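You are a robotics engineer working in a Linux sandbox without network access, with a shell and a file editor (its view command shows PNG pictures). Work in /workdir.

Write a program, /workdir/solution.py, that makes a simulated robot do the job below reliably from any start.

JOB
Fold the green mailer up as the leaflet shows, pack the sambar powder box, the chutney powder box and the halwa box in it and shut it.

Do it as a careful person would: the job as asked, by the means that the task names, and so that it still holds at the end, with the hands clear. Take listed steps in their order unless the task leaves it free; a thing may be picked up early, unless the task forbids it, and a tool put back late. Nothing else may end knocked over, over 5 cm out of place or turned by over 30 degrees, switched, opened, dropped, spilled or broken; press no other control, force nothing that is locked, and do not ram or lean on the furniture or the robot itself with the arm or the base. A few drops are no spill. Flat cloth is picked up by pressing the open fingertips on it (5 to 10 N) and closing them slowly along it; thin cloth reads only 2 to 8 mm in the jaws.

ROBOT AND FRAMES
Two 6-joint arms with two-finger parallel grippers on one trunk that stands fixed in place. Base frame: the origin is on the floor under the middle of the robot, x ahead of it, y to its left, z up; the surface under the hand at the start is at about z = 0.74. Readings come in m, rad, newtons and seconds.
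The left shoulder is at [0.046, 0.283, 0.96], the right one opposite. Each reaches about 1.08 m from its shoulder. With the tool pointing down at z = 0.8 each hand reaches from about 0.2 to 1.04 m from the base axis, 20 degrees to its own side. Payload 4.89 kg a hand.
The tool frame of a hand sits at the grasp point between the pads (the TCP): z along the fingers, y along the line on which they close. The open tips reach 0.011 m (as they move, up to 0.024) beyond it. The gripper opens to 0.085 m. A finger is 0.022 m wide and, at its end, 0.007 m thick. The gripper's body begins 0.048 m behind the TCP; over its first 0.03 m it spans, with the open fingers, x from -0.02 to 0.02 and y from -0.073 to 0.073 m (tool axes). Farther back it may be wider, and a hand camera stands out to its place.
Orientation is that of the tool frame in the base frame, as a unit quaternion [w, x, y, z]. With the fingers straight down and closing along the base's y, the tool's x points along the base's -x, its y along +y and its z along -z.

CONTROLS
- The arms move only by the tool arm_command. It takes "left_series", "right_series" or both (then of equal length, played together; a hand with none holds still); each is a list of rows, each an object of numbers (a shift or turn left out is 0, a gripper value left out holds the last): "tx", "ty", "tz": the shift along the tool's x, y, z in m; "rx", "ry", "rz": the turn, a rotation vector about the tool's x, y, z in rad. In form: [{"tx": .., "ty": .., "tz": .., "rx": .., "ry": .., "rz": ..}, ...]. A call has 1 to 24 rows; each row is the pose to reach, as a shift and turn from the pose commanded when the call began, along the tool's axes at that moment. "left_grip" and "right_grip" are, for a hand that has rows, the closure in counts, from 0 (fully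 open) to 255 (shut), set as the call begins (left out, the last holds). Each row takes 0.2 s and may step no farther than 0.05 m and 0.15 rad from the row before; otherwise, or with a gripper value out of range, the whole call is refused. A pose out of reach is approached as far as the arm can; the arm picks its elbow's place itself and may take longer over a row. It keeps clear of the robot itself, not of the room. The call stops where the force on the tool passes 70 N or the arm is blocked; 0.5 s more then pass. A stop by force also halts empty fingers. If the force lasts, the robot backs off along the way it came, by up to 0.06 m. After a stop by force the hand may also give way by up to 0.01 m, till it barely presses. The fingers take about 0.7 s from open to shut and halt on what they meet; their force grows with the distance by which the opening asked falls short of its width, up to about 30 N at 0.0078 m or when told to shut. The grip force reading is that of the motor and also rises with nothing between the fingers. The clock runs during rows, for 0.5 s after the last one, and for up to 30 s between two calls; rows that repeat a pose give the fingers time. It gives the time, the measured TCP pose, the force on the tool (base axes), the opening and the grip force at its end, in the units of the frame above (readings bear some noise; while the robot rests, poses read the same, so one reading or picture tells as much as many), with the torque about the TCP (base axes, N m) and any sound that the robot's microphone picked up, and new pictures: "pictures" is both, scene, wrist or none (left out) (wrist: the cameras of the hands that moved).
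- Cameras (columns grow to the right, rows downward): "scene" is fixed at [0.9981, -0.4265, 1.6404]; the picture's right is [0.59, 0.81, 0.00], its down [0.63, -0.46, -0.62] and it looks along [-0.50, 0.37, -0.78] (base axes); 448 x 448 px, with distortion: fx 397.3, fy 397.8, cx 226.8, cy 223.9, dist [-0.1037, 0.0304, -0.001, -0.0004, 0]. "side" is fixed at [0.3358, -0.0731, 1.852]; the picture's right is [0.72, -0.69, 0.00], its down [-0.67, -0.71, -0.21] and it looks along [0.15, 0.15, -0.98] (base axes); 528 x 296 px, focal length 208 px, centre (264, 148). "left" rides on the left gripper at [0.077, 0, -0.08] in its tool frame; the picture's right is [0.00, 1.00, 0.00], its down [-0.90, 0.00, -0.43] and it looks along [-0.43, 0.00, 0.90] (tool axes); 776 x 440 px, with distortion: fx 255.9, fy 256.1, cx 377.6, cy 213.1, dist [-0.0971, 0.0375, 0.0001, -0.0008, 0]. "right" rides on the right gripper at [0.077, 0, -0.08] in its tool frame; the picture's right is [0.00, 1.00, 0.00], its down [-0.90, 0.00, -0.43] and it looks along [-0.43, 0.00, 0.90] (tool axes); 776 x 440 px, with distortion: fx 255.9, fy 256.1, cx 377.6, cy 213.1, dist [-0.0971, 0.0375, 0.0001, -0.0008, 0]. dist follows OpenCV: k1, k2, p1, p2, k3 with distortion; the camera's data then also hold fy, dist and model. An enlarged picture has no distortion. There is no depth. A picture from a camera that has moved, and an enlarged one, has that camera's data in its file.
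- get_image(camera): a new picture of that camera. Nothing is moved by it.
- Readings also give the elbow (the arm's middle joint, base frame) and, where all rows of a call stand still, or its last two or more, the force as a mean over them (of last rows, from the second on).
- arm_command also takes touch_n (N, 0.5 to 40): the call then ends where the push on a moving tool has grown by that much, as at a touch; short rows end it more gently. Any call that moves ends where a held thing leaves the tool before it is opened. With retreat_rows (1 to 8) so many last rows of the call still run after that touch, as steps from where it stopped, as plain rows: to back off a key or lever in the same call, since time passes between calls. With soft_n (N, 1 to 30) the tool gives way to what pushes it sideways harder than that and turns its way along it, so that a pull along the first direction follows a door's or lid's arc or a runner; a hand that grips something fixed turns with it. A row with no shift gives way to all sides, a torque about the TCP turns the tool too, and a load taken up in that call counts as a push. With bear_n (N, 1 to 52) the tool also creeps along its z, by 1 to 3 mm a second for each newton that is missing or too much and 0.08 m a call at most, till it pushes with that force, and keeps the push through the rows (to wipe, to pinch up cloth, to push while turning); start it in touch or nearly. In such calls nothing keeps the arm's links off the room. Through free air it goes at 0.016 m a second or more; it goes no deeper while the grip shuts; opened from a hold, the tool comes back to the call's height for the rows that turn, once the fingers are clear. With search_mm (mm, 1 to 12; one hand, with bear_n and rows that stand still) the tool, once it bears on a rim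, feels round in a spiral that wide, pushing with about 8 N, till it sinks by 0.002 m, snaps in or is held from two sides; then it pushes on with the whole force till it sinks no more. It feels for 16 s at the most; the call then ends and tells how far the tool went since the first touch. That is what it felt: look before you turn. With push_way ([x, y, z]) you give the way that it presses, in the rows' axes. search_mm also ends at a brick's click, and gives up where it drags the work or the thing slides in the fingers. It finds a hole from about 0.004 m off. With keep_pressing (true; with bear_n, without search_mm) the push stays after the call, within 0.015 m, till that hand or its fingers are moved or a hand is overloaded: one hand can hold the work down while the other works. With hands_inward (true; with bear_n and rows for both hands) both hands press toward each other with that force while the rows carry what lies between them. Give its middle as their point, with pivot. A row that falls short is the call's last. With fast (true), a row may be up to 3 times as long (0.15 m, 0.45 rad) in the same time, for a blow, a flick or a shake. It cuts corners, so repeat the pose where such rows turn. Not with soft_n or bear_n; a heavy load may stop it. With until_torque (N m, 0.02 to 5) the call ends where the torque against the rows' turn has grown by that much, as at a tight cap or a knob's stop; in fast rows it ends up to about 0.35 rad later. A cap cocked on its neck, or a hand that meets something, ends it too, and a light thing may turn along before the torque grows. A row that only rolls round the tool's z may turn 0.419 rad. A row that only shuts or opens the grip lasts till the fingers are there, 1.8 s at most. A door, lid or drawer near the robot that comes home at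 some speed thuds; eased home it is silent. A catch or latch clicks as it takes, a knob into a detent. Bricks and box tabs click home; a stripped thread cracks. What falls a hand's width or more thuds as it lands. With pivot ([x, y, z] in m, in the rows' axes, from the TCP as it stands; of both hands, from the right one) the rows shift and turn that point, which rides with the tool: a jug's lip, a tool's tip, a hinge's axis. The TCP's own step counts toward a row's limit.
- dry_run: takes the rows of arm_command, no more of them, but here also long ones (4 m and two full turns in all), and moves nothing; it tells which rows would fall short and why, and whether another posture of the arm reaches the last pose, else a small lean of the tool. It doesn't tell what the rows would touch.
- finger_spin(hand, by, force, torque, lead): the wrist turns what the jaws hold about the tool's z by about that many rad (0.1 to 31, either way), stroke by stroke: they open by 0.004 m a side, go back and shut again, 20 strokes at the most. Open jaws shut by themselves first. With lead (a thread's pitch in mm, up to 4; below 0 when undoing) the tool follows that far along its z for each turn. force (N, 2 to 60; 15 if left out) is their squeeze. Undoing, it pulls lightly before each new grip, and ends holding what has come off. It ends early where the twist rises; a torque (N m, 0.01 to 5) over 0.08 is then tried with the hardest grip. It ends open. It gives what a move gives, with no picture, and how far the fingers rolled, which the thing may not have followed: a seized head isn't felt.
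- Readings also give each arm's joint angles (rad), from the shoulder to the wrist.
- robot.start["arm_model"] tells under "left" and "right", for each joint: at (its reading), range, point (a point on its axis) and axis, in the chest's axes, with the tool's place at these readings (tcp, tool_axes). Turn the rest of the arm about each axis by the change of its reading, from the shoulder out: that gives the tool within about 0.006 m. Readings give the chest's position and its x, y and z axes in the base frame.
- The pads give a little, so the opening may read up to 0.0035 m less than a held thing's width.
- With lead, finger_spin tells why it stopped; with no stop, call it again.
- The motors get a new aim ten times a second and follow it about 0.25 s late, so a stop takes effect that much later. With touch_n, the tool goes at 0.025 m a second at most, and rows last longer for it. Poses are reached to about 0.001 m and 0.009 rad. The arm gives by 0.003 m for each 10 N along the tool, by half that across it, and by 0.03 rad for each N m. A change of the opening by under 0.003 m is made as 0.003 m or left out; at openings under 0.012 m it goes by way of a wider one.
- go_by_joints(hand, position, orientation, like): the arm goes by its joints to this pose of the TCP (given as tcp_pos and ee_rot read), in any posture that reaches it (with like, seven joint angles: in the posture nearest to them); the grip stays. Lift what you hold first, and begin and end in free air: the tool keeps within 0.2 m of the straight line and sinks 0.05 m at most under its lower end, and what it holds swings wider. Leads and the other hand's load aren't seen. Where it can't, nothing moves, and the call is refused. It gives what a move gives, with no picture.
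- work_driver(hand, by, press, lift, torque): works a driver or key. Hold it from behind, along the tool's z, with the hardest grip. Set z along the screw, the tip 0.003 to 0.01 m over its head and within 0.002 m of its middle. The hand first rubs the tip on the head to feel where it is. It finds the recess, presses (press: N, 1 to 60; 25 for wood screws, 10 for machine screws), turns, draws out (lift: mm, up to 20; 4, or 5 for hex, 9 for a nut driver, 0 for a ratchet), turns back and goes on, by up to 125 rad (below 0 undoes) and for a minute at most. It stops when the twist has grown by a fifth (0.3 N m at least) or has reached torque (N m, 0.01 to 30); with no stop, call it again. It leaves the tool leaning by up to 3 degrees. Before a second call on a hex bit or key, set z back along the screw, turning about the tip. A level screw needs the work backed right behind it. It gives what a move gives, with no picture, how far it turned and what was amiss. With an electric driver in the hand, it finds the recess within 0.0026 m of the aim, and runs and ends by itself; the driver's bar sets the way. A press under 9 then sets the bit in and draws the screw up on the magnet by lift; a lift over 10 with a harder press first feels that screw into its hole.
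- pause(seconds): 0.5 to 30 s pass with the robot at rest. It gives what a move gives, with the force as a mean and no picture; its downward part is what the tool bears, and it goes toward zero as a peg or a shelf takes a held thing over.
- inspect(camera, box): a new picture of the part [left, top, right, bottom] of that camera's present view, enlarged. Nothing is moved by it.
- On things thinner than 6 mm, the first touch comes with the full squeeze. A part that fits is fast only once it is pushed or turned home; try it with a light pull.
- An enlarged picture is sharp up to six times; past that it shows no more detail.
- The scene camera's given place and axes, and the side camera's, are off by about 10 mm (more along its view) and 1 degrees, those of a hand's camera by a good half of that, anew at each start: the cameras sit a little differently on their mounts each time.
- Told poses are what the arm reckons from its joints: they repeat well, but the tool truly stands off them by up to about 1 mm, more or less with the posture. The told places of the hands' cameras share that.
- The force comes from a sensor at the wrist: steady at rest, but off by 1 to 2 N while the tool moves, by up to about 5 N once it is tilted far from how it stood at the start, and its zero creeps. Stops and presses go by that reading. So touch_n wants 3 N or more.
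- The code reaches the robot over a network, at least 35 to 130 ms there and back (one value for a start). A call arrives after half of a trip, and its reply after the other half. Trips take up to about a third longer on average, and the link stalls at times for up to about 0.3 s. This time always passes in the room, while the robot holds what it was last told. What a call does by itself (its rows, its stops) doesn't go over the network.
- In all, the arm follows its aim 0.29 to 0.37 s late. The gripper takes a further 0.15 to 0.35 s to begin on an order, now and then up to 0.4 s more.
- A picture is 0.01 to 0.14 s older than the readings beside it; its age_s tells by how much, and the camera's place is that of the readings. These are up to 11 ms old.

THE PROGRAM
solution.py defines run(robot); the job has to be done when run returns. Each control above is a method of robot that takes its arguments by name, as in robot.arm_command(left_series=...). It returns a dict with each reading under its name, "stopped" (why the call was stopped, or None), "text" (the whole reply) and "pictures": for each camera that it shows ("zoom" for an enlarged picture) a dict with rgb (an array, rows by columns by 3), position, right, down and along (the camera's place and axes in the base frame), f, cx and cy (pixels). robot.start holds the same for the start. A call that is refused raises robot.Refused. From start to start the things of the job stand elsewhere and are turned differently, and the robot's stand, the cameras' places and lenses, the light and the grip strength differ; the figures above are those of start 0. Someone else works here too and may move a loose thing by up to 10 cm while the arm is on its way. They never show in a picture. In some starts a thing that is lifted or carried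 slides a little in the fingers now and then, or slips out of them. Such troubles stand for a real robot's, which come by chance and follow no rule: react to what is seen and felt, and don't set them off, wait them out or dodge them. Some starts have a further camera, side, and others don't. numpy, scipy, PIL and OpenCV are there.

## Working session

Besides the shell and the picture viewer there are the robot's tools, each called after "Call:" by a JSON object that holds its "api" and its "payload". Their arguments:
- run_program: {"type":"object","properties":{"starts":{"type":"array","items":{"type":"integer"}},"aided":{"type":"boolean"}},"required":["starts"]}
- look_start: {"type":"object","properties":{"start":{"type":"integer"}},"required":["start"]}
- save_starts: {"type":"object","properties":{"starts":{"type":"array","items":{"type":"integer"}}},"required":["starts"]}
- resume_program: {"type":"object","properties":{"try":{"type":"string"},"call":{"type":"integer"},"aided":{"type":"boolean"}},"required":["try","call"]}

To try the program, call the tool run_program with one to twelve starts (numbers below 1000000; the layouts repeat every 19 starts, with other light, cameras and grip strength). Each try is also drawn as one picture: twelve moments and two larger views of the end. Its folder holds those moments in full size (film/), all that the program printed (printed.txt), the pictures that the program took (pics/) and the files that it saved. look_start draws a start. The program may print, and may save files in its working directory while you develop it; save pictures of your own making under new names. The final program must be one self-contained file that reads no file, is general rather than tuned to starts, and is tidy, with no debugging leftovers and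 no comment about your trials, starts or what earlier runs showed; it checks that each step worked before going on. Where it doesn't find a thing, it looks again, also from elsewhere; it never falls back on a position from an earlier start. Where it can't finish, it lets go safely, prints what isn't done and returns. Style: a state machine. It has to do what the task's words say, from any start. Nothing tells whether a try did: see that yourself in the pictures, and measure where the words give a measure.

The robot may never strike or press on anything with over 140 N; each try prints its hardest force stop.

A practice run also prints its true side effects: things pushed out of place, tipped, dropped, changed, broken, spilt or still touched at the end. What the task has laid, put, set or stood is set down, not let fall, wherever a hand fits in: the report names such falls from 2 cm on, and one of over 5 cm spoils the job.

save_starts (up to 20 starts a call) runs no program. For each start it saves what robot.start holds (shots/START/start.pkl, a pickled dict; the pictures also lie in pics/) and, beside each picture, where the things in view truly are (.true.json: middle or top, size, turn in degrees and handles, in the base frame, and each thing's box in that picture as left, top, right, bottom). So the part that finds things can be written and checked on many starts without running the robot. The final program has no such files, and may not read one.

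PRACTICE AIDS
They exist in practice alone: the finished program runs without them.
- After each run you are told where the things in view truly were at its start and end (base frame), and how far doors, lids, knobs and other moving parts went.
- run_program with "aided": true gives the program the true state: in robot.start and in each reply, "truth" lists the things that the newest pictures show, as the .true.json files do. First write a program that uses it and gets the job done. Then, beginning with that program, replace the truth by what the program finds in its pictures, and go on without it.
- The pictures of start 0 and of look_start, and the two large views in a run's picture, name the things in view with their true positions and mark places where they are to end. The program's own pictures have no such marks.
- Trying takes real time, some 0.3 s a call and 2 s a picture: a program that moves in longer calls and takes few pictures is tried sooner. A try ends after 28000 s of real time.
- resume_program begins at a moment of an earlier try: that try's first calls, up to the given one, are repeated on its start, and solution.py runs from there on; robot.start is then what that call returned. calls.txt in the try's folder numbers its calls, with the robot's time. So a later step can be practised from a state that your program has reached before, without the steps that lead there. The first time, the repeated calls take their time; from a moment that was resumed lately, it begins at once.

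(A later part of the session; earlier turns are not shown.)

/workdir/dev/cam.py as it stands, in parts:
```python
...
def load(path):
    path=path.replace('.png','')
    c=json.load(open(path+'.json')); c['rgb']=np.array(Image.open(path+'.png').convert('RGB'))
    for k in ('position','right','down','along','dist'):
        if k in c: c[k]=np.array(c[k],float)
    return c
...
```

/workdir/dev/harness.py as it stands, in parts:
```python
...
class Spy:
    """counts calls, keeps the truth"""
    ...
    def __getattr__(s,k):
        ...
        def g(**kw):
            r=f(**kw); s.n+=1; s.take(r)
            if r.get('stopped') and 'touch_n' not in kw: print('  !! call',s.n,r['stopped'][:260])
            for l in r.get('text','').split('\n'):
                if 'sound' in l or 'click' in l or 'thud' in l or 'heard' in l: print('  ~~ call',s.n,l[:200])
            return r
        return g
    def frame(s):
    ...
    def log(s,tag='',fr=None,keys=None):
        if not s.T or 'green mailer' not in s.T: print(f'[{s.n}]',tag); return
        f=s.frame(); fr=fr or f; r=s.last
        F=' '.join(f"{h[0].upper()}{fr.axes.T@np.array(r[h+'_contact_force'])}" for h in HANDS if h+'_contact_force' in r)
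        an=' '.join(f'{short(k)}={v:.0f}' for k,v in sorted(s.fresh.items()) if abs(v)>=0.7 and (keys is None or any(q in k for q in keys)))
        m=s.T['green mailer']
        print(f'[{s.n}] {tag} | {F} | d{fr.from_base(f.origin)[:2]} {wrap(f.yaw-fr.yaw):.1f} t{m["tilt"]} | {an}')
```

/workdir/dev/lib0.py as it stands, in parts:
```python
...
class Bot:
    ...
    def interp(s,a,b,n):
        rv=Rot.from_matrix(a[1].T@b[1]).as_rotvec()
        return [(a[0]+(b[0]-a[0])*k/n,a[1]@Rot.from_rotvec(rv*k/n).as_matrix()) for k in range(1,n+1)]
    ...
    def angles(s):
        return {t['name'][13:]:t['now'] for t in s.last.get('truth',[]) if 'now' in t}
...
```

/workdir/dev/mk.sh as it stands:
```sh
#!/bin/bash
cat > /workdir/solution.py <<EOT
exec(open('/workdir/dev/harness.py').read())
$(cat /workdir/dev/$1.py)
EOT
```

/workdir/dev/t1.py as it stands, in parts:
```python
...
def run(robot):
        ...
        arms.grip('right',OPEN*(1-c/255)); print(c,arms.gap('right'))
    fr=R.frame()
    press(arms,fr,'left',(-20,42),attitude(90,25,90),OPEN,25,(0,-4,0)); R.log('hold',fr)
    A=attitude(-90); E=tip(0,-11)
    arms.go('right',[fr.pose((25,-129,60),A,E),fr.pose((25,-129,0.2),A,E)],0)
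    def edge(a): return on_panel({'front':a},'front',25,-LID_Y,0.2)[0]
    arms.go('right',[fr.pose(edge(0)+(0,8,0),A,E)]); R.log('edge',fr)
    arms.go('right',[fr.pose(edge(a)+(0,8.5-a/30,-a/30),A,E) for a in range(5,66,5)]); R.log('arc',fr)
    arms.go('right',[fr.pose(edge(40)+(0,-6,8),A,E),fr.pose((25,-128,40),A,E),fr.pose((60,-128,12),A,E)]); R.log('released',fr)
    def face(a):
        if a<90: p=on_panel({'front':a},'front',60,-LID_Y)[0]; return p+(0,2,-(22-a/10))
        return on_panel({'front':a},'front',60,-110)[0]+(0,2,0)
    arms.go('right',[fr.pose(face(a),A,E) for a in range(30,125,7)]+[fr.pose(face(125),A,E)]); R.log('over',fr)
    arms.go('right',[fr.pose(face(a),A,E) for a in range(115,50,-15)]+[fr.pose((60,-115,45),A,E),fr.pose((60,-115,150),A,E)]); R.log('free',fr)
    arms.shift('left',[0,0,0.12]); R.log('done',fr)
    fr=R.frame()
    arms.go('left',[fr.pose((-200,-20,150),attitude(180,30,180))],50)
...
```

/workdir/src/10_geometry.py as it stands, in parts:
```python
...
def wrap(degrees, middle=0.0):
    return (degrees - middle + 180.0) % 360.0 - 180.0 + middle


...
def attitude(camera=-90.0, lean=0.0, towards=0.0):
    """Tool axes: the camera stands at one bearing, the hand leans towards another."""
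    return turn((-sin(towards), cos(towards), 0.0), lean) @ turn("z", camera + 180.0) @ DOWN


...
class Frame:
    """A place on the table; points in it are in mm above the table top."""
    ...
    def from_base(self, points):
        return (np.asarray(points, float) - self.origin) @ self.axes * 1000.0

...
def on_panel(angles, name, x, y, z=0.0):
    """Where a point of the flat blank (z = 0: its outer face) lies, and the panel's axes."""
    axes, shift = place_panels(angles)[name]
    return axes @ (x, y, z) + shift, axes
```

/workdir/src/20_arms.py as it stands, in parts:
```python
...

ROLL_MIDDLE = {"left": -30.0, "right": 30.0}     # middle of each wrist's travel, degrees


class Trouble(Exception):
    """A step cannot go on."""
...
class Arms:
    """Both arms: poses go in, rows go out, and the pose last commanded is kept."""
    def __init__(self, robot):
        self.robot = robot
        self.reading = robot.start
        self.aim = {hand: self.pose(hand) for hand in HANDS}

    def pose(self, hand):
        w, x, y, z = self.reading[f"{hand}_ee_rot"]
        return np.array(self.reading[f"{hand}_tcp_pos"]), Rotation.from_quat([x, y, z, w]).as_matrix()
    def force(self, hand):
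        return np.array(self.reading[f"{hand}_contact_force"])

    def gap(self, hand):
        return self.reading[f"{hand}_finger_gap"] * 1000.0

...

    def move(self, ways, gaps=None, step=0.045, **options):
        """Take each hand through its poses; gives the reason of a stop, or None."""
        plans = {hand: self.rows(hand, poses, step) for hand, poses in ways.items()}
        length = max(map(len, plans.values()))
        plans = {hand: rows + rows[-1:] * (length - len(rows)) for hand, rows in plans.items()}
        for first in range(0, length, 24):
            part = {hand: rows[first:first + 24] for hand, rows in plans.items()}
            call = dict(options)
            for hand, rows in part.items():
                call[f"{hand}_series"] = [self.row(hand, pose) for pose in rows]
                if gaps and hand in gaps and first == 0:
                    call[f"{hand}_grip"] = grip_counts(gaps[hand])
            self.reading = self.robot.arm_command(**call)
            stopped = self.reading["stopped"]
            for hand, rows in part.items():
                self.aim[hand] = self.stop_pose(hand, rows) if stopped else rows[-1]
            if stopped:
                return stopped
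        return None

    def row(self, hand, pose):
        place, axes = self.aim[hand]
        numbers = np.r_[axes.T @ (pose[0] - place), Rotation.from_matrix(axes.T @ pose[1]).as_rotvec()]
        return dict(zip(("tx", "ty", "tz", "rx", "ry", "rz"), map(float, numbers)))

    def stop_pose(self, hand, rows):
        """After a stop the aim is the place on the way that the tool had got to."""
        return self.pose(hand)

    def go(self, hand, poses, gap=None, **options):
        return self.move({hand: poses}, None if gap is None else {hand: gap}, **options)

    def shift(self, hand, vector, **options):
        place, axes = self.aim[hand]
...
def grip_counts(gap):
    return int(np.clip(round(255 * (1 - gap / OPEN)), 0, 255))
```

```bash
cd /workdir
python - <<'EOF'
import re
s=open('src/20_arms.py').read()
i=s.index('    def move(self'); j=s.index('    def row(self')
s=s[:i]+'''    def move(self, ways, gaps=None, step=0.045, **options):
        """Take each hand through its poses; gives the reason of a stop, or None."""
        for hand in ways:
            if np.linalg.norm(self.force(hand)) < FREE_FORCE and not self.loaded[hand]:
                self.aim[hand] = self.pose(hand)
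        plans = {hand: self.rows(hand, poses, step) for hand, poses in ways.items()}
        length = max(map(len, plans.values()))
        plans = {hand: rows + rows[-1:] * (length - len(rows)) for hand, rows in plans.items()}
        for first in range(0, length, 24):
            part = {hand: rows[first:first + 24] for hand, rows in plans.items()}
            call = dict(options)
            for hand, rows in part.items():
                call[f"{hand}_series"] = [self.row(hand, pose) for pose in rows]
                if gaps and hand in gaps and first == 0:
                    call[f"{hand}_grip"] = grip_counts(gaps[hand])
            self.reading = self.robot.arm_command(**call)
            stopped = self.reading["stopped"]
            for hand, rows in part.items():
                self.aim[hand] = self.pose(hand) if stopped else rows[-1]
            if stopped and "left the tool" in stopped and not self.carrying:
                rest = {hand: self.remaining(hand, rows, first) for hand, rows in plans.items()}
                return self.move(rest, None, step, **options)
            if stopped:
                return stopped
        return None

    def remaining(self, hand, rows, first):
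        """The rows that lie beyond the one at which the hand stands."""
        place, axes = self.aim[hand]
        away = [np.linalg.norm(p - place) + 0.05 * np.linalg.norm(r - axes) for p, r in rows[first:first + 24]]
        return rows[min(first + int(np.argmin(away)) + 1, len(rows) - 1):]

'''+s[j:]
i=s.index('    def stop_pose'); j=s.index('    def go(self')
s=s[:i]+s[j:]
s=s.replace("        self.aim = {hand: self.pose(hand) for hand in HANDS}\n","        self.aim = {hand: self.pose(hand) for hand in HANDS}\n        self.loaded = dict.fromkeys(HANDS, False)\n        self.carrying = False\n")
s=s.replace('travel, degrees\n','travel, degrees\nFREE_FORCE = 2.5                                 # N; under it a hand counts as touching nothing\n')
open('src/20_arms.py','w').write(s)
EOF
cat > src/50_folding.py <<'EOF'
# ---------------------------------------------------------------- folding

UP = np.array([0.0, 0.0, 1.0])
STIFFNESS = 2.3                         # N for each mm that a hand is held off its aim
PARKED = {"left": np.array([0.45, 0.36, 1.04]), "right": np.array([0.45, -0.36, 1.04])}


def other(hand):
    return "left" if hand == "right" else "right"


def unit(vector):
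    return np.asarray(vector, float) / np.linalg.norm(vector)


def span(first, last, step):
    return np.linspace(first, last, max(2, int(np.ceil(abs(last - first) / step)) + 1))


def leading_corner(axes, direction, gap=0.0):
    """The point of the fingertips that goes first along a direction."""
    local = np.clip(4 * axes.T @ direction, -1, 1)
    return tip(gap, PAD_HALF_WIDTH * local[0], (gap / 2 + PAD_THICKNESS) * local[1])


class Hands:
    """Moves of the two hands, told in the mailer's frame."""

    def __init__(self, arms):
        self.arms = arms
        self.frame = None
        self.angles = {}

    def pose(self, point, axes, tool_point=None):
        return self.frame.pose(point, axes, tool_point)

    def where(self, hand, tool_point):
        place, axes = self.arms.pose(hand)
        return self.frame.from_base(place + axes @ tool_point / 1000.0)

    def push(self, hand):
        """The force with which a hand pushes."""
        return -self.frame.axes.T @ self.arms.force(hand)

    def shift(self, hand, vector, **options):
        return self.arms.shift(hand, self.frame.axes @ vector / 1000.0, **options)

    def follow(self, hand, poses, gap=None, **options):
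        stopped = self.arms.go(hand, poses, gap, **options)
        if stopped:
            raise Trouble(f"the {hand} hand was stopped")

    def over(self, hand, pose, height):
        """The way to a pose that goes up, across at a height (mm) and down."""
        (here, axes), level = self.arms.aim[hand], TABLE_Z + height / 1000.0
        return [(np.r_[here[:2], max(here[2], level)], axes),
                (np.r_[pose[0][:2], max(pose[0][2], level)], pose[1]), pose]

    def reach(self, hand, pose, gap=None, height=130.0):
        self.follow(hand, self.over(hand, pose, height), gap)

    def park(self, *hands, height=200.0):
        self.arms.move({hand: self.over(hand, (PARKED[hand], DOWN), height) for hand in hands})

    def touch_down(self, hand, depth):
        if not self.shift(hand, -depth * UP, touch_n=4.0):
            raise Trouble(f"the {hand} hand felt nothing under it")

    def hold(self, hand, point, axes, gap, force, height=130.0):
        """Pin the mailer to the table with the fingertips."""
        self.reach(hand, self.pose(np.add(point, 5 * UP), axes, leading_corner(axes, -UP, gap)), gap, height)
        self.touch_down(hand, 12.0)
        self.arms.loaded[hand] = True
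        along = self.frame.axes.T @ self.arms.aim[hand][1][:, 2]
        self.shift(hand, unit(along - 0.7 * UP) * force / 2.5)
        missing = -force * UP - self.push(hand)
        if np.linalg.norm(missing) > 0.15 * force:
            self.shift(hand, missing / 3.0)

    def unload(self, hand):
        """The pose at which a pressing hand stands, to go to before it is lifted."""
        self.arms.loaded[hand] = False
        place, axes = self.arms.pose(hand)
        return place + 0.002 * UP, axes

    def let_go(self, hand, height=110.0):
        place, axes = self.unload(hand)
        self.follow(hand, [(place, axes), (place + height / 1000.0 * UP, axes)])

    def prise(self, hand, edge, inward, force, way, camera):
        """Lift a flat flap by its cut edge, on the friction of the fingertips.

        way: for each step, how far the edge has risen and moved, and the flap's angle.
        """
        axes = attitude(camera)
        corner = leading_corner(axes, inward)
        self.reach(hand, self.pose(edge - 8 * inward + 4 * UP, axes, corner), 0.0, 90.0)
        self.touch_down(hand, 10.0)
        level = self.where(hand, corner)[2] + 0.2
        start = np.r_[edge[:2], level]
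        self.follow(hand, [self.pose(start - 8 * inward, axes, corner),
                           self.pose(start + inward * force / STIFFNESS, axes, corner)], step=0.006)
        self.arms.loaded[hand] = True
        found = (self.where(hand, corner) - start) @ inward
        felt = self.push(hand) @ inward
        lead = force / STIFFNESS + (force - felt) / STIFFNESS - found
        self.note(f"edge found {found:.1f} felt {felt:.1f} lead {lead:.1f} level {level:.1f}")
        start = start + found * inward
        poses = [self.pose(start + lead * inward, axes, corner)]
        for moved, angle in way:
            press = cos(angle / 2) * inward - sin(angle / 2) * UP
            poses.append(self.pose(start + moved + lead * press, axes, corner))
        self.follow(hand, poses)
        self.note("prised")
        self.arms.loaded[hand] = False
        return start

    def note(self, text):
        pass


class Folding(Hands):
    def spot(self, name, x, y, **angles):
        return on_panel({**self.angles, **{k.replace("_", " "): v for k, v in angles.items()}}, name, x, y)[0]

    def lift_front(self):
        worker = "left" if self.frame.axes[1, 1] < 0 else "right"
        side = np.sign(self.frame.axes[1, 0]) * (1 if worker == "left" else -1)
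        self.hold(other(worker), (-20 * side, 25, CARD), attitude(90, 25, 90), OPEN, 38.0)
        self.note("held")
        x, inward = 26 * side, np.array([0.0, 1.0, 0.0])

        def edge(angle):
            return self.spot("front", x, -LID_Y, front=angle)

        start = self.prise(worker, edge(0), inward, 15.0,
                           [(edge(a) - edge(0), a) for a in span(4, 60, 5)], -90)
        off = start - edge(0)
        axes = attitude(-90)
        corner = leading_corner(axes, inward)
        self.follow(worker, [self.pose(p + off, axes, corner) for p in
                             (edge(50) + (0, -6, 2), (x, -132, 45), (x, -132, 5))])
        self.note("released")
        poses = []
        for a in span(20, 175, 6):
            axes = attitude(-90, np.interp(a, (20, 90, 175), (0, 0, 15)), -90)
            if a < 90:
                point = edge(a) + (0, 2, 0)
                point[2] = max(point[2] - np.interp(a, (20, 50, 90), (25, 22, 13)), 4)
            else:
                point = self.spot("front", x, -110, front=a) + (0, 2, 0)
            poses.append(self.pose(point + off, axes, corner))
        self.follow(worker, poses[:-6]); self.note("over1")
        self.follow(worker, poses[-6:]); self.note("over2")
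        self.follow(worker, poses[::-2][:8] + [self.pose((x, -105, 50), attitude(-90), corner), self.pose((x, -105, 130), attitude(-90), corner)])
        self.note("free")
        self.let_go(other(worker))
        return worker

    def drag(self, hand, goal):
        """Pinch the front wall and slide the mailer to another place."""
        side = 1 if hand == "right" else -1
        grip = np.array([35.0 * side, -HALF_WIDTH, 32.0])
        axes = attitude(90 - 90 * side)
        self.reach(hand, self.pose(grip + (0, -3, 0), axes), 40.0)
        self.follow(hand, [self.pose(grip, axes)], 0.0)
        self.note(f"pinched {self.arms.gap(hand):.1f}")
        here = self.frame
        swing = wrap(goal.yaw - here.yaw)
        count = int(np.ceil(max(abs(swing) / 6, np.linalg.norm(goal.origin - here.origin) / 0.02, 1)))
        frames = [Frame(*(here.origin + (goal.origin - here.origin) * k)[:2], here.yaw + swing * k)
                  for k in np.arange(1, count + 1) / count]
        self.follow(hand, [f.pose(grip, axes) for f in frames])
        self.frame = goal
        self.note("dragged")
        self.arms.grip(hand, 40.0)
        self.shift(hand, 90 * UP)
EOF
cat >> dev/harness.py <<'EOF'
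def dev(robot,n0=0,cls=None):
    R=Spy(robot,n0)
    class Dev(cls or Folding):
        def note(s,t): R.log(t,s.frame)
        def look(s,*a,**k):
            s.frame=R.frame(); s.angles=dict(R.ang)
        def pic(s,box=(100,120,370,390),cam='scene'): R.inspect(camera=cam,box=list(box))
    j=Dev(Arms(R)); j.look(); return R,j
EOF
cat > dev/t2.py <<'EOF'
def run(robot):
    R,j=dev(robot)
    w=j.lift_front(); j.note('front done')
    j.park(other(w)); j.look()
    j.drag(w,Frame(0.47,0.0,-90)); j.note('drag done')
    j.park(w); j.note('parked'); j.pic()
    print(time.time()-R.t0)
EOF
dev/mk.sh t2
```

```text
(no output)
```

Call:
{"api": "run_program", "payload": {"starts": [9], "aided": true}}

```text
start 9: the program ran to its end; ended at 57 s after 23 calls; force stops 0; side effects: none; picture: runs/011_start9/film.png
truly, at the start (base frame, m): green mailer middle [0.572, 0.027, 0.741], turned -99.0 degrees; sambar powder box middle [0.634, 0.425, 0.75], turned 13.0 degrees; green mailer inside top [0.576, 0.027, 0.743], turned -99.0 degrees; chutney powder box middle [0.406, 0.319, 0.75], turned -33.0 degrees; halwa box middle [0.499, -0.309, 0.75], turned -58.0 degrees; green mailer right outer wall middle [0.55, -0.111, 0.741], turned to -0.0 degrees (shut 90.0, open 0.0); green mailer left inner wall middle [0.605, 0.234, 0.741], turned to 0.0 degrees (shut 90.0, open 0.0); green mailer right wall top middle [0.545, -0.145, 0.741], turned to 0.0 degrees (shut 90.0, open 0.0); green mailer right inner wall middle [0.539, -0.179, 0.741], turned to 0.0 degrees (shut 90.0, open 0.0); green mailer right front ear middle [0.462, -0.089, 0.741], turned to -0.0 degrees (shut 90.0, open 0.0); green mailer right back ear middle [0.641, -0.117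, 0.741], turned to 0.0 degrees (shut 90.0, open 0.0); green mailer left wall top middle [0.6, 0.2, 0.741], turned to 0.0 degrees (shut 90.0, open 0.0); green mailer front wall middle [0.482, 0.042, 0.741], turned to 0.0 degrees (shut 90.0, open 0.0); green mailer back wall middle [0.663, 0.013, 0.741], turned to -0.0 degrees (shut 90.0, open 0.0); green mailer left outer wall middle [0.594, 0.165, 0.741], turned to -0.0 degrees (shut 90.0, open 0.0); green mailer left front ear middle [0.503, 0.172, 0.741], turned to -0.0 degrees (shut 90.0, open 0.0)
truly, at the end (base frame, m): green mailer middle [0.584, 0.024, 0.741], turned -101.0 degrees; sambar powder box middle [0.634, 0.425, 0.75], turned 13.0 degrees; green mailer inside top [0.588, 0.024, 0.743], turned -101.0 degrees; chutney powder box middle [0.406, 0.319, 0.75], turned -33.0 degrees; halwa box middle [0.499, -0.309, 0.75], turned -58.0 degrees; green mailer left front ear middle [0.519, 0.171, 0.742], turned to 0.0 degrees (shut 90.0, open 0.0); green mailer right inner wall middle [0.545, -0.181, 0.742], turned to -0.0 degrees (shut 90.0, open 0.0); green mailer left inner wall middle [0.623, 0.23, 0.742], turned to -0.0 degrees (shut 90.0, open 0.0); green mailer left wall top middle [0.616, 0.196, 0.742], turned to -0.0 degrees (shut 90.0, open 0.0); green mailer right wall top middle [0.551, -0.148, 0.742], turned to -0.0 degrees (shut 90.0, open 0.0); green mailer left outer wall middle [0.61, 0.162, 0.742], turned to 0.0 degrees (shut 90.0, open 0.0); green mailer right outer wall middle [0.558, -0.113, 0.742], turned to 0.0 degrees (shut 90.0, open 0.0); green mailer right front ear middle [0.47, -0.088, 0.742], turned to 0.0 degrees (shut 90.0, open 0.0); green mailer right back ear middle [0.648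, -0.122, 0.742], turned to 0.0 degrees (shut 90.0, open 0.0); green mailer front wall middle [0.494, 0.041, 0.742], turned to 1.3 degrees (shut 90.0, open 0.0); green mailer left back ear middle [0.698, 0.137, 0.742], turned to 0.0 degrees (shut 90.0, open 0.0)
truly, parts that move: green mailer right outer wall turns from 90 (shut) to 0 (open) degrees: -0 at the start, -0 to -0 on the way, 0 at the end; green mailer left inner wall turns from 90 (shut) to 0 (open) degrees: 0 at the start, 0 to 0 on the way, -0 at the end; green mailer right wall top turns from 90 (shut) to 0 (open) degrees: 0 at the start, 0 to 0 on the way, -0 at the end; green mailer right inner wall turns from 90 (shut) to 0 (open) degrees: 0 at the start, 0 to 0 on the way, -0 at the end; green mailer right front ear turns from 90 (shut) to 0 (open) degrees: -0 at the start, -0 to -0 on the way, 0 at the end; green mailer right back ear turns from 90 (shut) to 0 (open) degrees: 0 at the start, 0 to 0 on the way, 0 at the end; green mailer left wall top turns from 90 (shut) to 0 (open) degrees: 0 at the start, 0 to 0 on the way, -0 at the end; green mailer front wall turns from 90 (shut) to 0 (open) degrees: 0 at the start, 0 to 1.3 on the way, 1.3 at the end
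[5] held | L[ 0.2 -0.7  0. ] R[ 0.3 -1.3 37.1] | d[-0.   0.1] -0.1 t0 | 
[8] edge found 6.1 felt 3.2 lead 5.6 level -0.0 | L[-1.  -3.2  1.1] R[0.6 1.4 2.2] | d[0.7 5.8] -0.7 t0 | 
[9] prised | L[ 0.5  0.1 -0.4] R[0.3 1.4 3.2] | d[ 1.1 10.7] -1.4 t0 | front=1
[10] released | L[ 0.3 -0.2  0.5] R[0.9 0.7 3.2] | d[ 1.1 10.6] -1.4 t0 | front=1
[11] over1 | L[-0.4 -1.2  0. ] R[0.6 1.  3.5] | d[ 1.2 12.1] -1.8 t0 | front=1
[12] over2 | L[-0.5 -2.2  1.8] R[0.4 0.8 3.3] | d[ 1.2 12.1] -1.8 t0 | front=1
[13] free | L[-0.3 -0.2  0.2] R[0.7 0.4 4.1] | d[ 1.2 12. ] -1.7 t0 | front=1
[14] front done | L[-0.5 -0.3  0.2] R[-0.3  0.2  0.1] | d[ 1.2 12. ] -1.7 t0 | front=1
[18] pinched 0.0 | L[-0.  -0.3  0.5] R[-0.7  0.2  0.5] | d[ 0. -0.] -0.0 t0 | front=1
[19] dragged | L[ 0.2 -0.3 -0.4] R[-0.5  0.6  0. ] | d[-24.3 113.8] -10.7 t0 | front=1
[21] drag done | L[ 0.2 -0.   0.3] R[-0.4  0.4  0.2] | d[-24.3 113.8] -10.7 t0 | front=1
[22] parked | L[ 1.5 -0.   0.4] R[-0.6  0.5  0.1] | d[-24.3 113.9] -10.7 t0 | front=1
61.983540534973145
```

```bash
cd /workdir
python - <<'EOF'
s=open('src/50_folding.py').read()
s=s.replace('''        self.reach(hand, self.pose(edge - 8 * inward + 4 * UP, axes, corner), 0.0, 90.0)
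        self.touch_down(hand, 10.0)
        level = self.where(hand, corner)[2] + 0.2
        start = np.r_[edge[:2], level]
''','''        outside = np.r_[(edge - 8 * inward)[:2], 0.0]
        self.follow(hand, self.over(hand, self.pose(outside + 8 * UP, axes, corner), 90.0)
                    + [self.pose(outside - 2.5 * UP, axes, corner)], 0.0)
        self.arms.loaded[hand] = True
        level = self.where(hand, corner)[2] + 0.2
        self.note("table")
        start = np.r_[edge[:2], level]
''')
s=s.replace('''step=0.006)
        self.arms.loaded[hand] = True
''','''step=0.006)
''')
open('src/50_folding.py','w').write(s)
s=open('src/20_arms.py').read()
s=s.replace('''            for hand, rows in part.items():
                self.aim[hand] = self.pose(hand) if stopped else rows[-1]
''','''            self.aim.update({hand: rows[-1] for hand, rows in part.items()})
            if stopped:
                self.aim = {hand: self.pose(hand) for hand in HANDS}
''')
open('src/20_arms.py','w').write(s)
EOF
```

```text
(no output)
```

Call:
{"api": "run_program", "payload": {"starts": [9], "aided": true}}

```text
start 9: the program ran to its end; ended at 56 s after 22 calls; force stops 0; side effects: none; picture: runs/012_start9/film.png
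truly, at the start (base frame, m): green mailer middle [0.572, 0.027, 0.741], turned -99.0 degrees; sambar powder box middle [0.634, 0.425, 0.75], turned 13.0 degrees; green mailer inside top [0.576, 0.027, 0.743], turned -99.0 degrees; chutney powder box middle [0.406, 0.319, 0.75], turned -33.0 degrees; halwa box middle [0.499, -0.309, 0.75], turned -58.0 degrees; green mailer right outer wall middle [0.55, -0.111, 0.741], turned to -0.0 degrees (shut 90.0, open 0.0); green mailer left inner wall middle [0.605, 0.234, 0.741], turned to 0.0 degrees (shut 90.0, open 0.0); green mailer right wall top middle [0.545, -0.145, 0.741], turned to 0.0 degrees (shut 90.0, open 0.0); green mailer right inner wall middle [0.539, -0.179, 0.741], turned to 0.0 degrees (shut 90.0, open 0.0); green mailer right front ear middle [0.462, -0.089, 0.741], turned to -0.0 degrees (shut 90.0, open 0.0); green mailer right back ear middle [0.641, -0.117, 0.741], turned to 0.0 degrees (shut 90.0, open 0.0); green mailer left wall top middle [0.6, 0.2, 0.741], turned to 0.0 degrees (shut 90.0, open 0.0); green mailer front wall middle [0.482, 0.042, 0.741], turned to 0.0 degrees (shut 90.0, open 0.0); green mailer back wall middle [0.663, 0.013, 0.741], turned to -0.0 degrees (shut 90.0, open 0.0); green mailer left outer wall middle [0.594, 0.165, 0.741], turned to -0.0 degrees (shut 90.0, open 0.0); green mailer left front ear middle [0.503, 0.172, 0.741], turned to -0.0 degrees (shut 90.0, open 0.0)
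truly, at the end (base frame, m): green mailer middle [0.471, 0.0, 0.742], turned -90.0 degrees; sambar powder box middle [0.634, 0.425, 0.75], turned 13.0 degrees; green mailer inside top [0.475, 0.0, 0.743], turned -90.0 degrees; chutney powder box middle [0.406, 0.319, 0.75], turned -33.0 degrees; halwa box middle [0.499, -0.309, 0.75], turned -58.0 degrees; green mailer right inner wall middle [0.471, -0.209, 0.742], turned to 0.0 degrees (shut 90.0, open 0.0); green mailer left inner wall middle [0.47, 0.209, 0.742], turned to 0.0 degrees (shut 90.0, open 0.0); green mailer right wall top middle [0.471, -0.175, 0.742], turned to 0.0 degrees (shut 90.0, open 0.0); green mailer left wall top middle [0.47, 0.175, 0.742], turned to 0.0 degrees (shut 90.0, open 0.0); green mailer right front ear middle [0.391, -0.127, 0.77], turned to -38.3 degrees (shut 90.0, open 0.0); green mailer left front ear middle [0.39, 0.126, 0.77], turned to -38.3 degrees (shut 90.0, open 0.0); green mailer right outer wall middle [0.471, -0.14, 0.742], turned to 0.2 degrees (shut 90.0, open 0.0); green mailer left outer wall middle [0.47, 0.14, 0.742], turned to 0.0 degrees (shut 90.0, open 0.0); green mailer left back ear middle [0.561, 0.132, 0.742], turned to 0.0 degrees (shut 90.0, open 0.0); green mailer right back ear middle [0.562, -0.132, 0.742], turned to 0.2 degrees (shut 90.0, open 0.0); green mailer left lid wing middle [0.653, 0.121, 0.742], turned to 0.1 degrees (shut 90.0, open 0.0)
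truly, parts that move: green mailer right outer wall turns from 90 (shut) to 0 (open) degrees: -0 at the start, -0 to 0.2 on the way, 0.2 at the end; green mailer left inner wall turns from 90 (shut) to 0 (open) degrees: 0 at the start, 0 to 0 on the way, 0 at the end; green mailer right wall top turns from 90 (shut) to 0 (open) degrees: 0 at the start, 0 to 0 on the way, 0 at the end; green mailer right inner wall turns from 90 (shut) to 0 (open) degrees: 0 at the start, 0 to 0 on the way, 0 at the end; green mailer right front ear turns from 90 (shut) to 0 (open) degrees: -0 at the start, -78.9 to -0 on the way, -38.3 at the end; green mailer right back ear turns from 90 (shut) to 0 (open) degrees: 0 at the start, 0 to 0.2 on the way, 0.2 at the end; green mailer left wall top turns from 90 (shut) to 0 (open) degrees: 0 at the start, 0 to 0 on the way, 0 at the end; green mailer front wall turns from 90 (shut) to 0 (open) degrees: 0 at the start, 0 to 161.9 on the way, 84.8 at the end
[5] held | L[ 0.2 -0.7  0. ] R[ 0.3 -1.3 37.1] | d[-0.   0.1] -0.1 t0 | 
[6] table | L[ 0. -2.  7.] R[ 0.3 -1.2 36.9] | d[-0.   0.1] -0.1 t0 | 
[7] edge found 0.8 felt 15.8 lead 5.3 level 0.0 | L[ -0.  -15.8   4.3] R[ 0.3  0.1 36.2] | d[-0.   0.5] -0.2 t0 | 
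[8] prised | L[ -2.2 -10.4   9. ] R[ 0.2  1.8 35.9] | d[-0.1  0.9] -0.4 t0 | front=60
[9] released | L[ 0.6 -1.1  1. ] R[ 0.4  0.8 36.5] | d[-0.  1.] -0.4 t0 | front=27
[10] over1 | L[-0.8 -7.1  3.4] R[ 0.1  1.2 36.2] | d[-0.  1.] -0.4 t0 | front=137 LFE=-4 RFE=-4
[11] over2 | L[ -3.5 -17.   25.6] R[ 0.1  2.8 34.4] | d[0.1 1. ] -0.4 t0 | front=162 LFE=-79 RFE=-79
[12] free | L[-0.  -1.1  0.3] R[ 0.7  1.5 36.2] | d[-0.   1.2] -0.4 t0 | front=85 LFE=-38 RFE=-38
[13] front done | L[-0.  -1.  -0.5] R[ 0.2  0.6 -0.1] | d[0.  1.1] -0.4 t0 | front=85 LFE=-38 RFE=-38
[17] pinched 2.8 | L[ 0.5 -0.  -0.3] R[-0.   0.1  0.1] | d[ 0.1 -1.3] -0.4 t0 | front=90 LFE=-38 RFE=-38
[18] dragged | L[-0.1  0.3  0.6] R[-0.3  0.2  0.2] | d[0.8 0.4] 0.3 t0 | front=90 LFE=-38 RFE=-38
[20] drag done | L[ 0.1  0.1 -0.5] R[-0.4  0.1  0.3] | d[0.1 0.6] 0.2 t0 | front=85 LFE=-38 RFE=-38
[21] parked | L[ 0.2 -0.3  0.1] R[-0.2  0.3  0.2] | d[0.  0.6] 0.2 t0 | LFE=-38 RFE=-38
64.14488172531128
```

```bash
cd /workdir; cat >> src/50_folding.py <<'EOF'

    def overbend(self, name, x, last=162.0):
        """The way of a fingertip that lays an upright wall over onto the base."""
        way = -1 if name == "front" else 1
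        poses = []
        for a in span(105, last, 5):
            axes = attitude(90 * way, np.interp(a, (105, 160), (20, 10)), 90 * way)
            corner = leading_corner(axes, np.array([0.0, -way, 0.0]))
            point = self.spot(name, x, way * 110, **{name: a})
            poses.append(self.pose(point + (0, -1.5 * way, -np.interp(a, (125, 145, 162), (0, 6, 11))), axes, corner))
        return poses

    def lift_back(self):
        self.hold("left", (0, 0, CARD), attitude(180, 12, 180), 50.0, 30.0)
        self.note("held")
        inward = -unit((0.337, 0.941, 0.0))

        def edge(angle):
            return self.spot("right wing", 120, 225.8, back=angle, lid=min(angle, 12.0))

        self.prise("right", edge(0), inward, 7.0,
                   [(edge(a) - edge(0), a) for a in (1, 2, 4, 6, 9, 12, *span(15, 55, 4))], 70)
        self.shift("right", (15, 40, 0))
        self.note("released")
        self.shift("right", (0, 0, 60))
        self.let_go("left")

    def raise_back(self):
        self.hold("left", (-158, -15, CARD), attitude(180, 30, 180), 40.0, 38.0)
        self.note("held")
        x, first = -40.0, self.angles["back"]
        forward = np.array([0.0, -1.0, 0.0])
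        poses = []
        for a in span(first - 4, 105, 5):
            axes = attitude(90, np.interp(a, (20, 70), (30, 20)), 90)
            overlap = np.interp(a, (20, 105), (45, 20))
            edge = self.spot("tuck", x, END_Y, back=a)
            poses.append(self.pose(edge + overlap * axes[:, 2], axes, leading_corner(axes, forward)))
        away = (poses[0][0] + self.frame.axes @ (0, 0.015, 0.005), poses[0][1])
        self.reach("right", away, 0.0, 150.0)
        self.note("behind")
        self.follow("right", poses); self.note("up")
        over = self.overbend("back", x)
        self.follow("right", over[:6]); self.note("over1")
        self.follow("right", over[6:]); self.note("over2"); self.pic()
        axes = attitude(90, 30, 90)
        self.follow("right", over[::-2] + [self.pose((x, 75, 50), axes, tip(0, -11)), self.pose((x, 120, 60), axes, tip(0, -11))])
        self.note("free")
        self.follow("right", [self.pose((200, 130, 120), axes, tip(0, -11))])
        self.let_go("left")

    def fold_ear(self, hand, wall):
        side, way = SIDES[hand], (-1 if wall == "front" else 1)
        name = f"{hand} {wall} ear"
        first = self.angles.get(name, -38.0) - 25
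        poses = []
        for e in span(first, 172, 10):
            bearing = np.interp(e, (-60, 0, 90, 170), (25, 15, -10, -45))
            bearing = way * bearing if side > 0 else 180 - way * bearing
            axes = attitude(bearing + 180, 50 if wall == "back" else 28, bearing)
            point, panel = on_panel({**self.angles, name: e}, name, side * (EAR_X + 40), way * (HALF_WIDTH + 24))
            overshoot = np.interp(e, (120, 170), (0, 6))
            poses.append(self.pose(point + overshoot * panel[:, 2], axes, leading_corner(axes, panel[:, 2])))
        back_off = (poses[0][0] - 0.07 * poses[0][1][:, 2], poses[0][1])
        self.follow(hand, self.over(hand, back_off, 110.0) + poses[:1], 0.0)
        self.note("at ear")
        half = len(poses) * 2 // 3
        self.follow(hand, poses[1:half]); self.note("half")
        self.follow(hand, poses[half:]); self.note("ear over")
        ease = [pose for pose, e in zip(poses, span(first, 172, 10)) if e > 75][::-2]
        out = (ease[-1][0] - 0.05 * ease[-1][1][:, 2] + self.frame.axes @ (side * 0.02, 0, 0.02), ease[-1][1])
        self.follow(hand, ease + [out]); self.note("ear free")

    def fold_ears(self, hand):
        side = SIDES[hand]
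        self.hold(other(hand), (-35 * side, -10, CARD), attitude(90 + 90 * side, 12, 90 + 90 * side), 40.0, 28.0)
        for wall in ("back", "front"):
            self.fold_ear(hand, wall)
        self.let_go(other(hand))
EOF
cat > dev/t2.py <<'EOF'
def run(robot):
    R,j=dev(robot,21)
    j.angles['front']=85
    j.lift_back(); j.note('lift done'); j.look()
    j.raise_back(); j.note('back done')
    j.park('left','right'); j.note('parked'); j.pic()
    print(time.time()-R.t0)
EOF
dev/mk.sh t2
```

```text
(no output)
```

Call:
{"api": "resume_program", "payload": {"try": "runs/012_start9", "call": 21, "aided": true}}

```text
start 9: the program ran to its end; ended at 112 s after 29 calls; force stops 0; side effects: none; picture: runs/013_start9/film.png
truly, at the start (base frame, m): green mailer middle [0.572, 0.027, 0.741], turned -99.0 degrees; sambar powder box middle [0.634, 0.425, 0.75], turned 13.0 degrees; green mailer inside top [0.576, 0.027, 0.743], turned -99.0 degrees; chutney powder box middle [0.406, 0.319, 0.75], turned -33.0 degrees; halwa box middle [0.499, -0.309, 0.75], turned -58.0 degrees; green mailer right outer wall middle [0.55, -0.111, 0.741], turned to -0.0 degrees (shut 90.0, open 0.0); green mailer left inner wall middle [0.605, 0.234, 0.741], turned to 0.0 degrees (shut 90.0, open 0.0); green mailer right wall top middle [0.545, -0.145, 0.741], turned to 0.0 degrees (shut 90.0, open 0.0); green mailer right inner wall middle [0.539, -0.179, 0.741], turned to 0.0 degrees (shut 90.0, open 0.0); green mailer right front ear middle [0.462, -0.089, 0.741], turned to -0.0 degrees (shut 90.0, open 0.0); green mailer right back ear middle [0.641, -0.117, 0.741], turned to 0.0 degrees (shut 90.0, open 0.0); green mailer left wall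 top middle [0.6, 0.2, 0.741], turned to 0.0 degrees (shut 90.0, open 0.0); green mailer front wall middle [0.482, 0.042, 0.741], turned to 0.0 degrees (shut 90.0, open 0.0); green mailer back wall middle [0.663, 0.013, 0.741], turned to -0.0 degrees (shut 90.0, open 0.0); green mailer left outer wall middle [0.594, 0.165, 0.741], turned to -0.0 degrees (shut 90.0, open 0.0); green mailer left front ear middle [0.503, 0.172, 0.741], turned to -0.0 degrees (shut 90.0, open 0.0)
truly, at the end (base frame, m): green mailer middle [0.472, 0.0, 0.748], turned -90.0 degrees; sambar powder box middle [0.634, 0.425, 0.75], turned 13.0 degrees; green mailer inside top [0.476, 0.0, 0.749], turned -90.0 degrees; chutney powder box middle [0.406, 0.319, 0.75], turned -33.0 degrees; halwa box middle [0.499, -0.309, 0.75], turned -58.0 degrees; green mailer left inner wall middle [0.471, 0.209, 0.749], turned to -0.0 degrees (shut 90.0, open 0.0); green mailer right inner wall middle [0.473, -0.21, 0.748], turned to 0.0 degrees (shut 90.0, open 0.0); green mailer right wall top middle [0.472, -0.175, 0.748], turned to 0.0 degrees (shut 90.0, open 0.0); green mailer left wall top middle [0.471, 0.174, 0.748], turned to 1.3 degrees (shut 90.0, open 0.0); green mailer right front ear middle [0.396, -0.127, 0.785], turned to -38.3 degrees (shut 90.0, open 0.0); green mailer left front ear middle [0.395, 0.125, 0.785], turned to -38.3 degrees (shut 90.0, open 0.0); green mailer right outer wall middle [0.472, -0.14, 0.748], turned to 0.1 degrees (shut 90.0, open 0.0); green mailer left outer wall middle [0.471, 0.14, 0.748], turned to -0.0 degrees (shut 90.0, open 0.0); green mailer left back ear middle [0.561, 0.132, 0.742], turned to 0.0 degrees (shut 90.0, open 0.0); green mailer right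 back ear middle [0.563, -0.132, 0.742], turned to 0.1 degrees (shut 90.0, open 0.0); green mailer left lid wing middle [0.654, 0.121, 0.742], turned to 0.0 degrees (shut 90.0, open 0.0)
truly, parts that move: green mailer right outer wall turns from 90 (shut) to 0 (open) degrees: -0 at the start, -0 to 0.2 on the way, 0.1 at the end; green mailer left inner wall turns from 90 (shut) to 0 (open) degrees: 0 at the start, 0 to 0 on the way, -0 at the end; green mailer right wall top turns from 90 (shut) to 0 (open) degrees: 0 at the start, 0 to 0 on the way, 0 at the end; green mailer right inner wall turns from 90 (shut) to 0 (open) degrees: 0 at the start, 0 to 0 on the way, 0 at the end; green mailer right front ear turns from 90 (shut) to 0 (open) degrees: -0 at the start, -78.9 to -0 on the way, -38.3 at the end; green mailer right back ear turns from 90 (shut) to 0 (open) degrees: 0 at the start, 0 to 0.2 on the way, 0.1 at the end; green mailer left wall top turns from 90 (shut) to 0 (open) degrees: 0 at the start, 0 to 1.6 on the way, 1.3 at the end; green mailer front wall turns from 90 (shut) to 0 (open) degrees: 0 at the start, 0 to 161.9 on the way, 84.7 at the end
[25] held | L[-0.4 -1.9 29.9] R[-0.5  0.4  0.4] | d[0.1 0.1] 0.0 t0 | front=85 LFE=-38 RFE=-38
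[27] table | L[-0.1 -2.4 30. ] R[ 0.6 -0.7  4.4] | d[0.1 0.1] 0.0 t0 | front=85 LFE=-38 RFE=-38
[28] edge found -0.9 felt 8.7 lead 3.2 level -0.9 | L[-0.6 -2.7 30.2] R[1.7 8.6 0.6] | d[0.1 0.1] 0.0 t0 | front=85 LFE=-38 RFE=-38
[29] prised | L[-0.3 -2.  29.9] R[0.1 0.4 0.1] | d[0.1 0.1] 0.0 t0 | back=7 front=85 LFE=-38 RFE=-38
[30] released | L[-0.4 -2.2 29.7] R[-0.2  0.2  0.1] | d[0.1 0.1] 0.0 t0 | back=7 front=85 LFE=-38 RFE=-38
  !! call 32 stopped in row 4 (left hand): the held thing left the tool; the commanded pose is now the measured one
[33] lift done | L[-0.4  0.2 -0.1] R[-0.6 -0.1  0.1] | d[0.2 1.4] 0.0 t6 | back=7 front=85 LFE=-38 lid=-2 RFE=-38
[37] held | L[-0.6 -0.5 39. ] R[-0.4  0.1  0.1] | d[ 0.3 -1. ] 0.1 t0 | back=7 front=85 LFE=-38 LT=2 lid=-2
[38] behind | L[-0.  -1.7 38.4] R[0.2 0.4 0.1] | d[ 0.3 -1. ] 0.1 t0 | back=7 front=85 LFE=-38 LT=2 lid=-2
[40] up | L[-0.9 -1.8 39.4] R[-0.1  0.6  0. ] | d[ 0.3 -0.9] 0.1 t0 | back=7 front=85 LFE=-38 LT=2 lid=-2
[41] over1 | L[-1.3 -2.  39.4] R[-0.6  0.4  0.3] | d[ 0.3 -0.9] 0.1 t0 | back=7 front=85 LFE=-38 LT=2 lid=-2
[42] over2 | L[-0.6 -1.9 38.9] R[-0.6  0.2  0.3] | d[ 0.3 -0.9] 0.1 t0 | back=7 front=85 LFE=-38 LT=2 lid=-2
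[44] free | L[-0.9 -2.2 38.8] R[-0.3  0.2  0.3] | d[ 0.3 -0.9] 0.1 t0 | back=7 front=85 LFE=-38 LT=2 lid=-2
  !! call 46 stopped in row 4 (left hand): the held thing left the tool; the commanded pose is now the measured one
[47] back done | L[-0.5  1.1 -0.6] R[-0.2  0.2 -0.1] | d[0.3 0.5] -0.1 t6 | front=85 LFE=-38 LT=1
[49] parked | L[ 0.7 -0.1  0. ] R[-0.7  0.2  0.1] | d[ 0.1 -0.3] 0.0 t6 | LFE=-38 LT=1 RFE=-38
63.81355810165405
```

```bash
cd /workdir; cut -c1-330 runs/013_start9/calls.txt | sed -n '1,3p;16,22p'
```

```text
1 5.5 s arm_command
2 7.5 s arm_command
3 8.7 s arm_command
16 44.2 s arm_command
17 46.6 s arm_command
18 48.6 s arm_command
19 50.2 s arm_command
20 51.5 s arm_command
21 55.6 s arm_command
22 60.4 s arm_command
```

View /workdir/runs/013_start9/film.png

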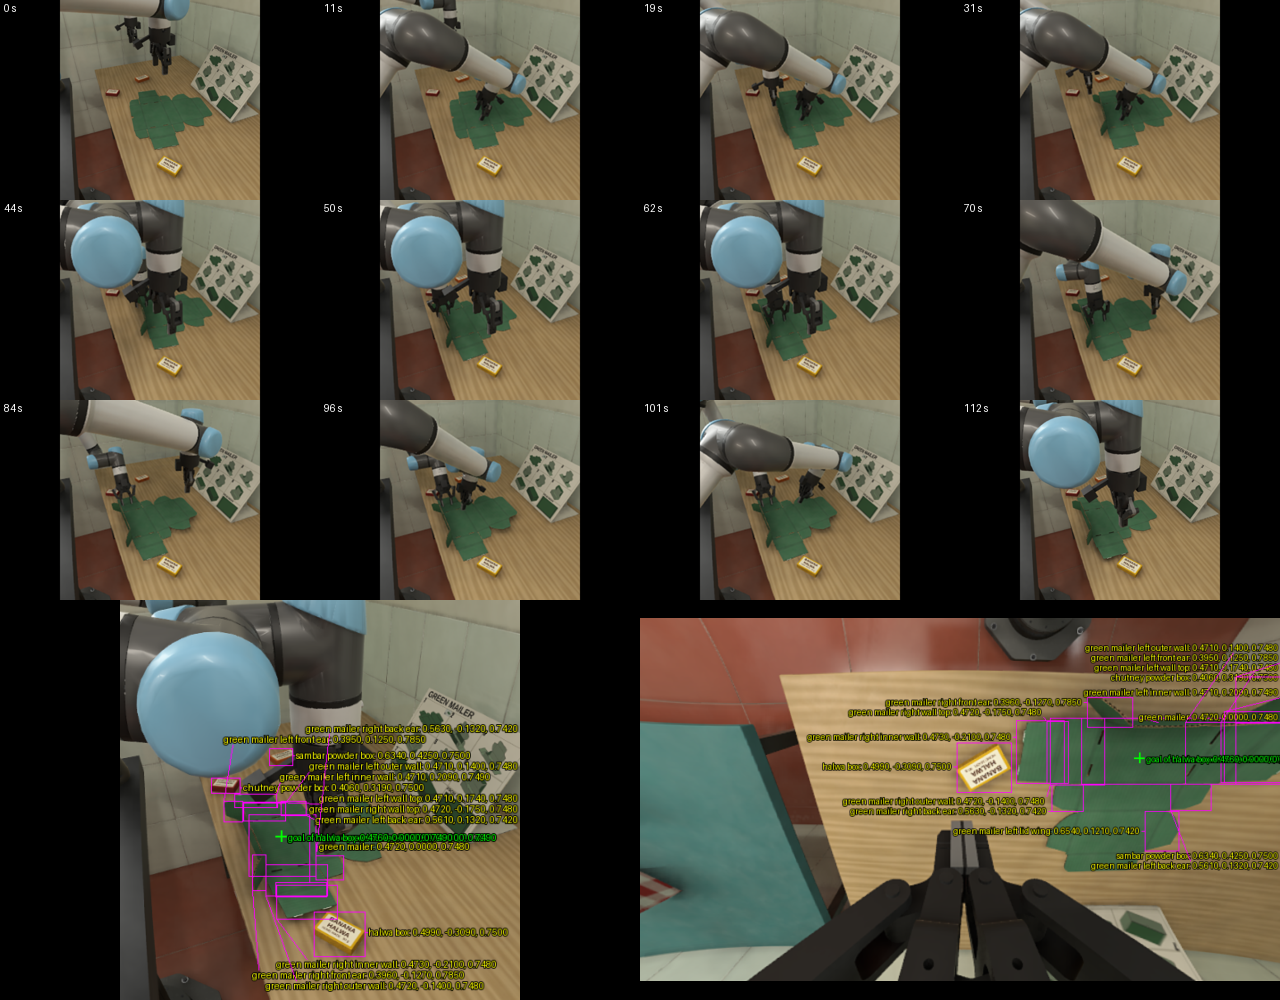

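```bash
cd /workdir; python - <<'EOF'
import pickle,json
s=pickle.load(open('shots/9/start.pkl','rb'))
print(json.dumps(s['arm_model']['right'])[:1500]); print([k for k in s])
EOF
```

```text
{"at": [0.34941, 0.20682, 0.0, 1.54723, 1.75301, 1.57115, 0.35203], "range": [[-2.96706, 2.96706], [-1.65806, 1.95477], [0.0, 0.0], [0.03491, 2.86234], [-1.15192, 4.76475], [-2.96706, 2.96706], [-3.05433, 3.05433]], "point": [[0.06, -0.42, 0.0], [0.0128, -0.2903, 0.0], [0.0128, -0.2903, 0.0], [0.1396, -0.3835, 0.4159], [0.5018, -0.2516, 0.3445], [0.4583, -0.1323, 0.3445], [0.5522, -0.0981, 0.2444]], "axis": [[0.0, 0.0, 1.0], [-0.3423, 0.9396, 0.0], [0.0, 0.0, 0.0], [-0.3423, 0.9396, 0.0], [0.3423, -0.9396, 0.0], [-0.9396, -0.3423, 0.001], [-0.0008, -0.0006, -1.0]], "slides": [false, false, false, false, false, false, false], "tcp": [0.5521, -0.0982, 0.1024], "tool_axes": [[-1.0, 0.0027, 0.0008], [0.0027, 1.0, -0.0006], [-0.0008, -0.0006, -1.0]]}
['stopped', 'text', 'time', 'left_tcp_pos', 'left_ee_rot', 'left_contact_force', 'left_ft_torque', 'left_finger_gap', 'left_grip_force', 'left_joint angles', 'left_elbow', 'right_tcp_pos', 'right_ee_rot', 'right_contact_force', 'right_ft_torque', 'right_finger_gap', 'right_grip_force', 'right_joint angles', 'right_elbow', 'chest position', 'chest axes', 'pictures', 'arm_model']
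```

```bash
cd /workdir
python - <<'EOF'
s=open('dev/harness.py').read()
s=s.replace('''            for l in r.get('text','').split('\\n'):
                if 'sound' in l or''','''            for h in HANDS:
                q=r.get(h+'_joint angles')
                if q and h+'_series' in kw and (abs(q[6])>2.95 or q[3]<0.25 or q[3]>2.75 or q[4]<-1.05 or q[4]>4.65 or abs(q[5]-1.57)>1.3): print('  jj call',s.n,h,q)
            for l in r.get('text','').split('\\n'):
                if 'short' in l or 'sound' in l or''')
s=s.replace('''    j=Dev(Arms(R)); j.look()''','''    class DevArms(Arms):
        def move(s,ways,*a,**k):
            r=super().move(ways,*a,**k)
            for h in ways:
                p,ax=s.pose(h); e=np.linalg.norm(p-s.aim[h][0])*1000; f=np.linalg.norm(s.force(h)); er=np.degrees(Rotation.from_matrix(ax.T@s.aim[h][1]).magnitude())
                if e>3+f/1.5 or er>2+f/8: print(f'  SHORT call {R.n} {h} {e:.0f} mm {er:.0f} deg',R.last[h+'_joint angles'])
            return r
    j=Dev(DevArms(R)); j.look()''')
open('dev/harness.py','w').write(s)

s=open('src/50_folding.py').read()
i=s.index('        self.follow(hand, [self.pose(start - 8 * inward'); j=s.index('        self.note("prised")')
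s=s[:i]+'''        self.follow(hand, [self.pose(start - 8 * inward, axes, corner),
                           self.pose(start + 0.7 * inward * force / STIFFNESS, axes, corner)], step=0.006)
        found = (self.where(hand, corner) - start) @ inward
        self.note(f"edge found {found:.1f} level {level:.1f}")
        start, lead = start + found * inward, 0.7 * force / STIFFNESS - found
        poses = [self.pose(start + moved + lead * inward, axes, corner) for moved in way[:1] * 2 + way]
        press = axes.T @ (cos(15) * inward - sin(15) * UP)
        self.follow(hand, poses, bear_n=force, push_way=press.tolist())
'''+s[j:]
s=s.replace("[(edge(a) - edge(0), a) for a in span(4, 60, 5)]","[edge(a) - edge(0) for a in span(0, 60, 5)]")
s=s.replace("[(edge(a) - edge(0), a) for a in (1, 2, 4, 6, 9, 12, *span(15, 55, 4))]","[edge(a) - edge(0) for a in (0, 1, 2, 4, 6, 9, 12, *span(15, 55, 3))]")
s=s.replace('''        self.shift("right", (15, 40, 0))
''','''        self.pic()
        self.shift("right", (15, 40, 0))
''')
open('src/50_folding.py','w').write(s)
EOF
cat > dev/t2.py <<'EOF'
def run(robot):
    R,j=dev(robot,21)
    j.angles['front']=85
    j.lift_back(); j.note('lift done'); j.look()
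    print(time.time()-R.t0)
EOF
dev/mk.sh t2
```

```text
(no output)
```

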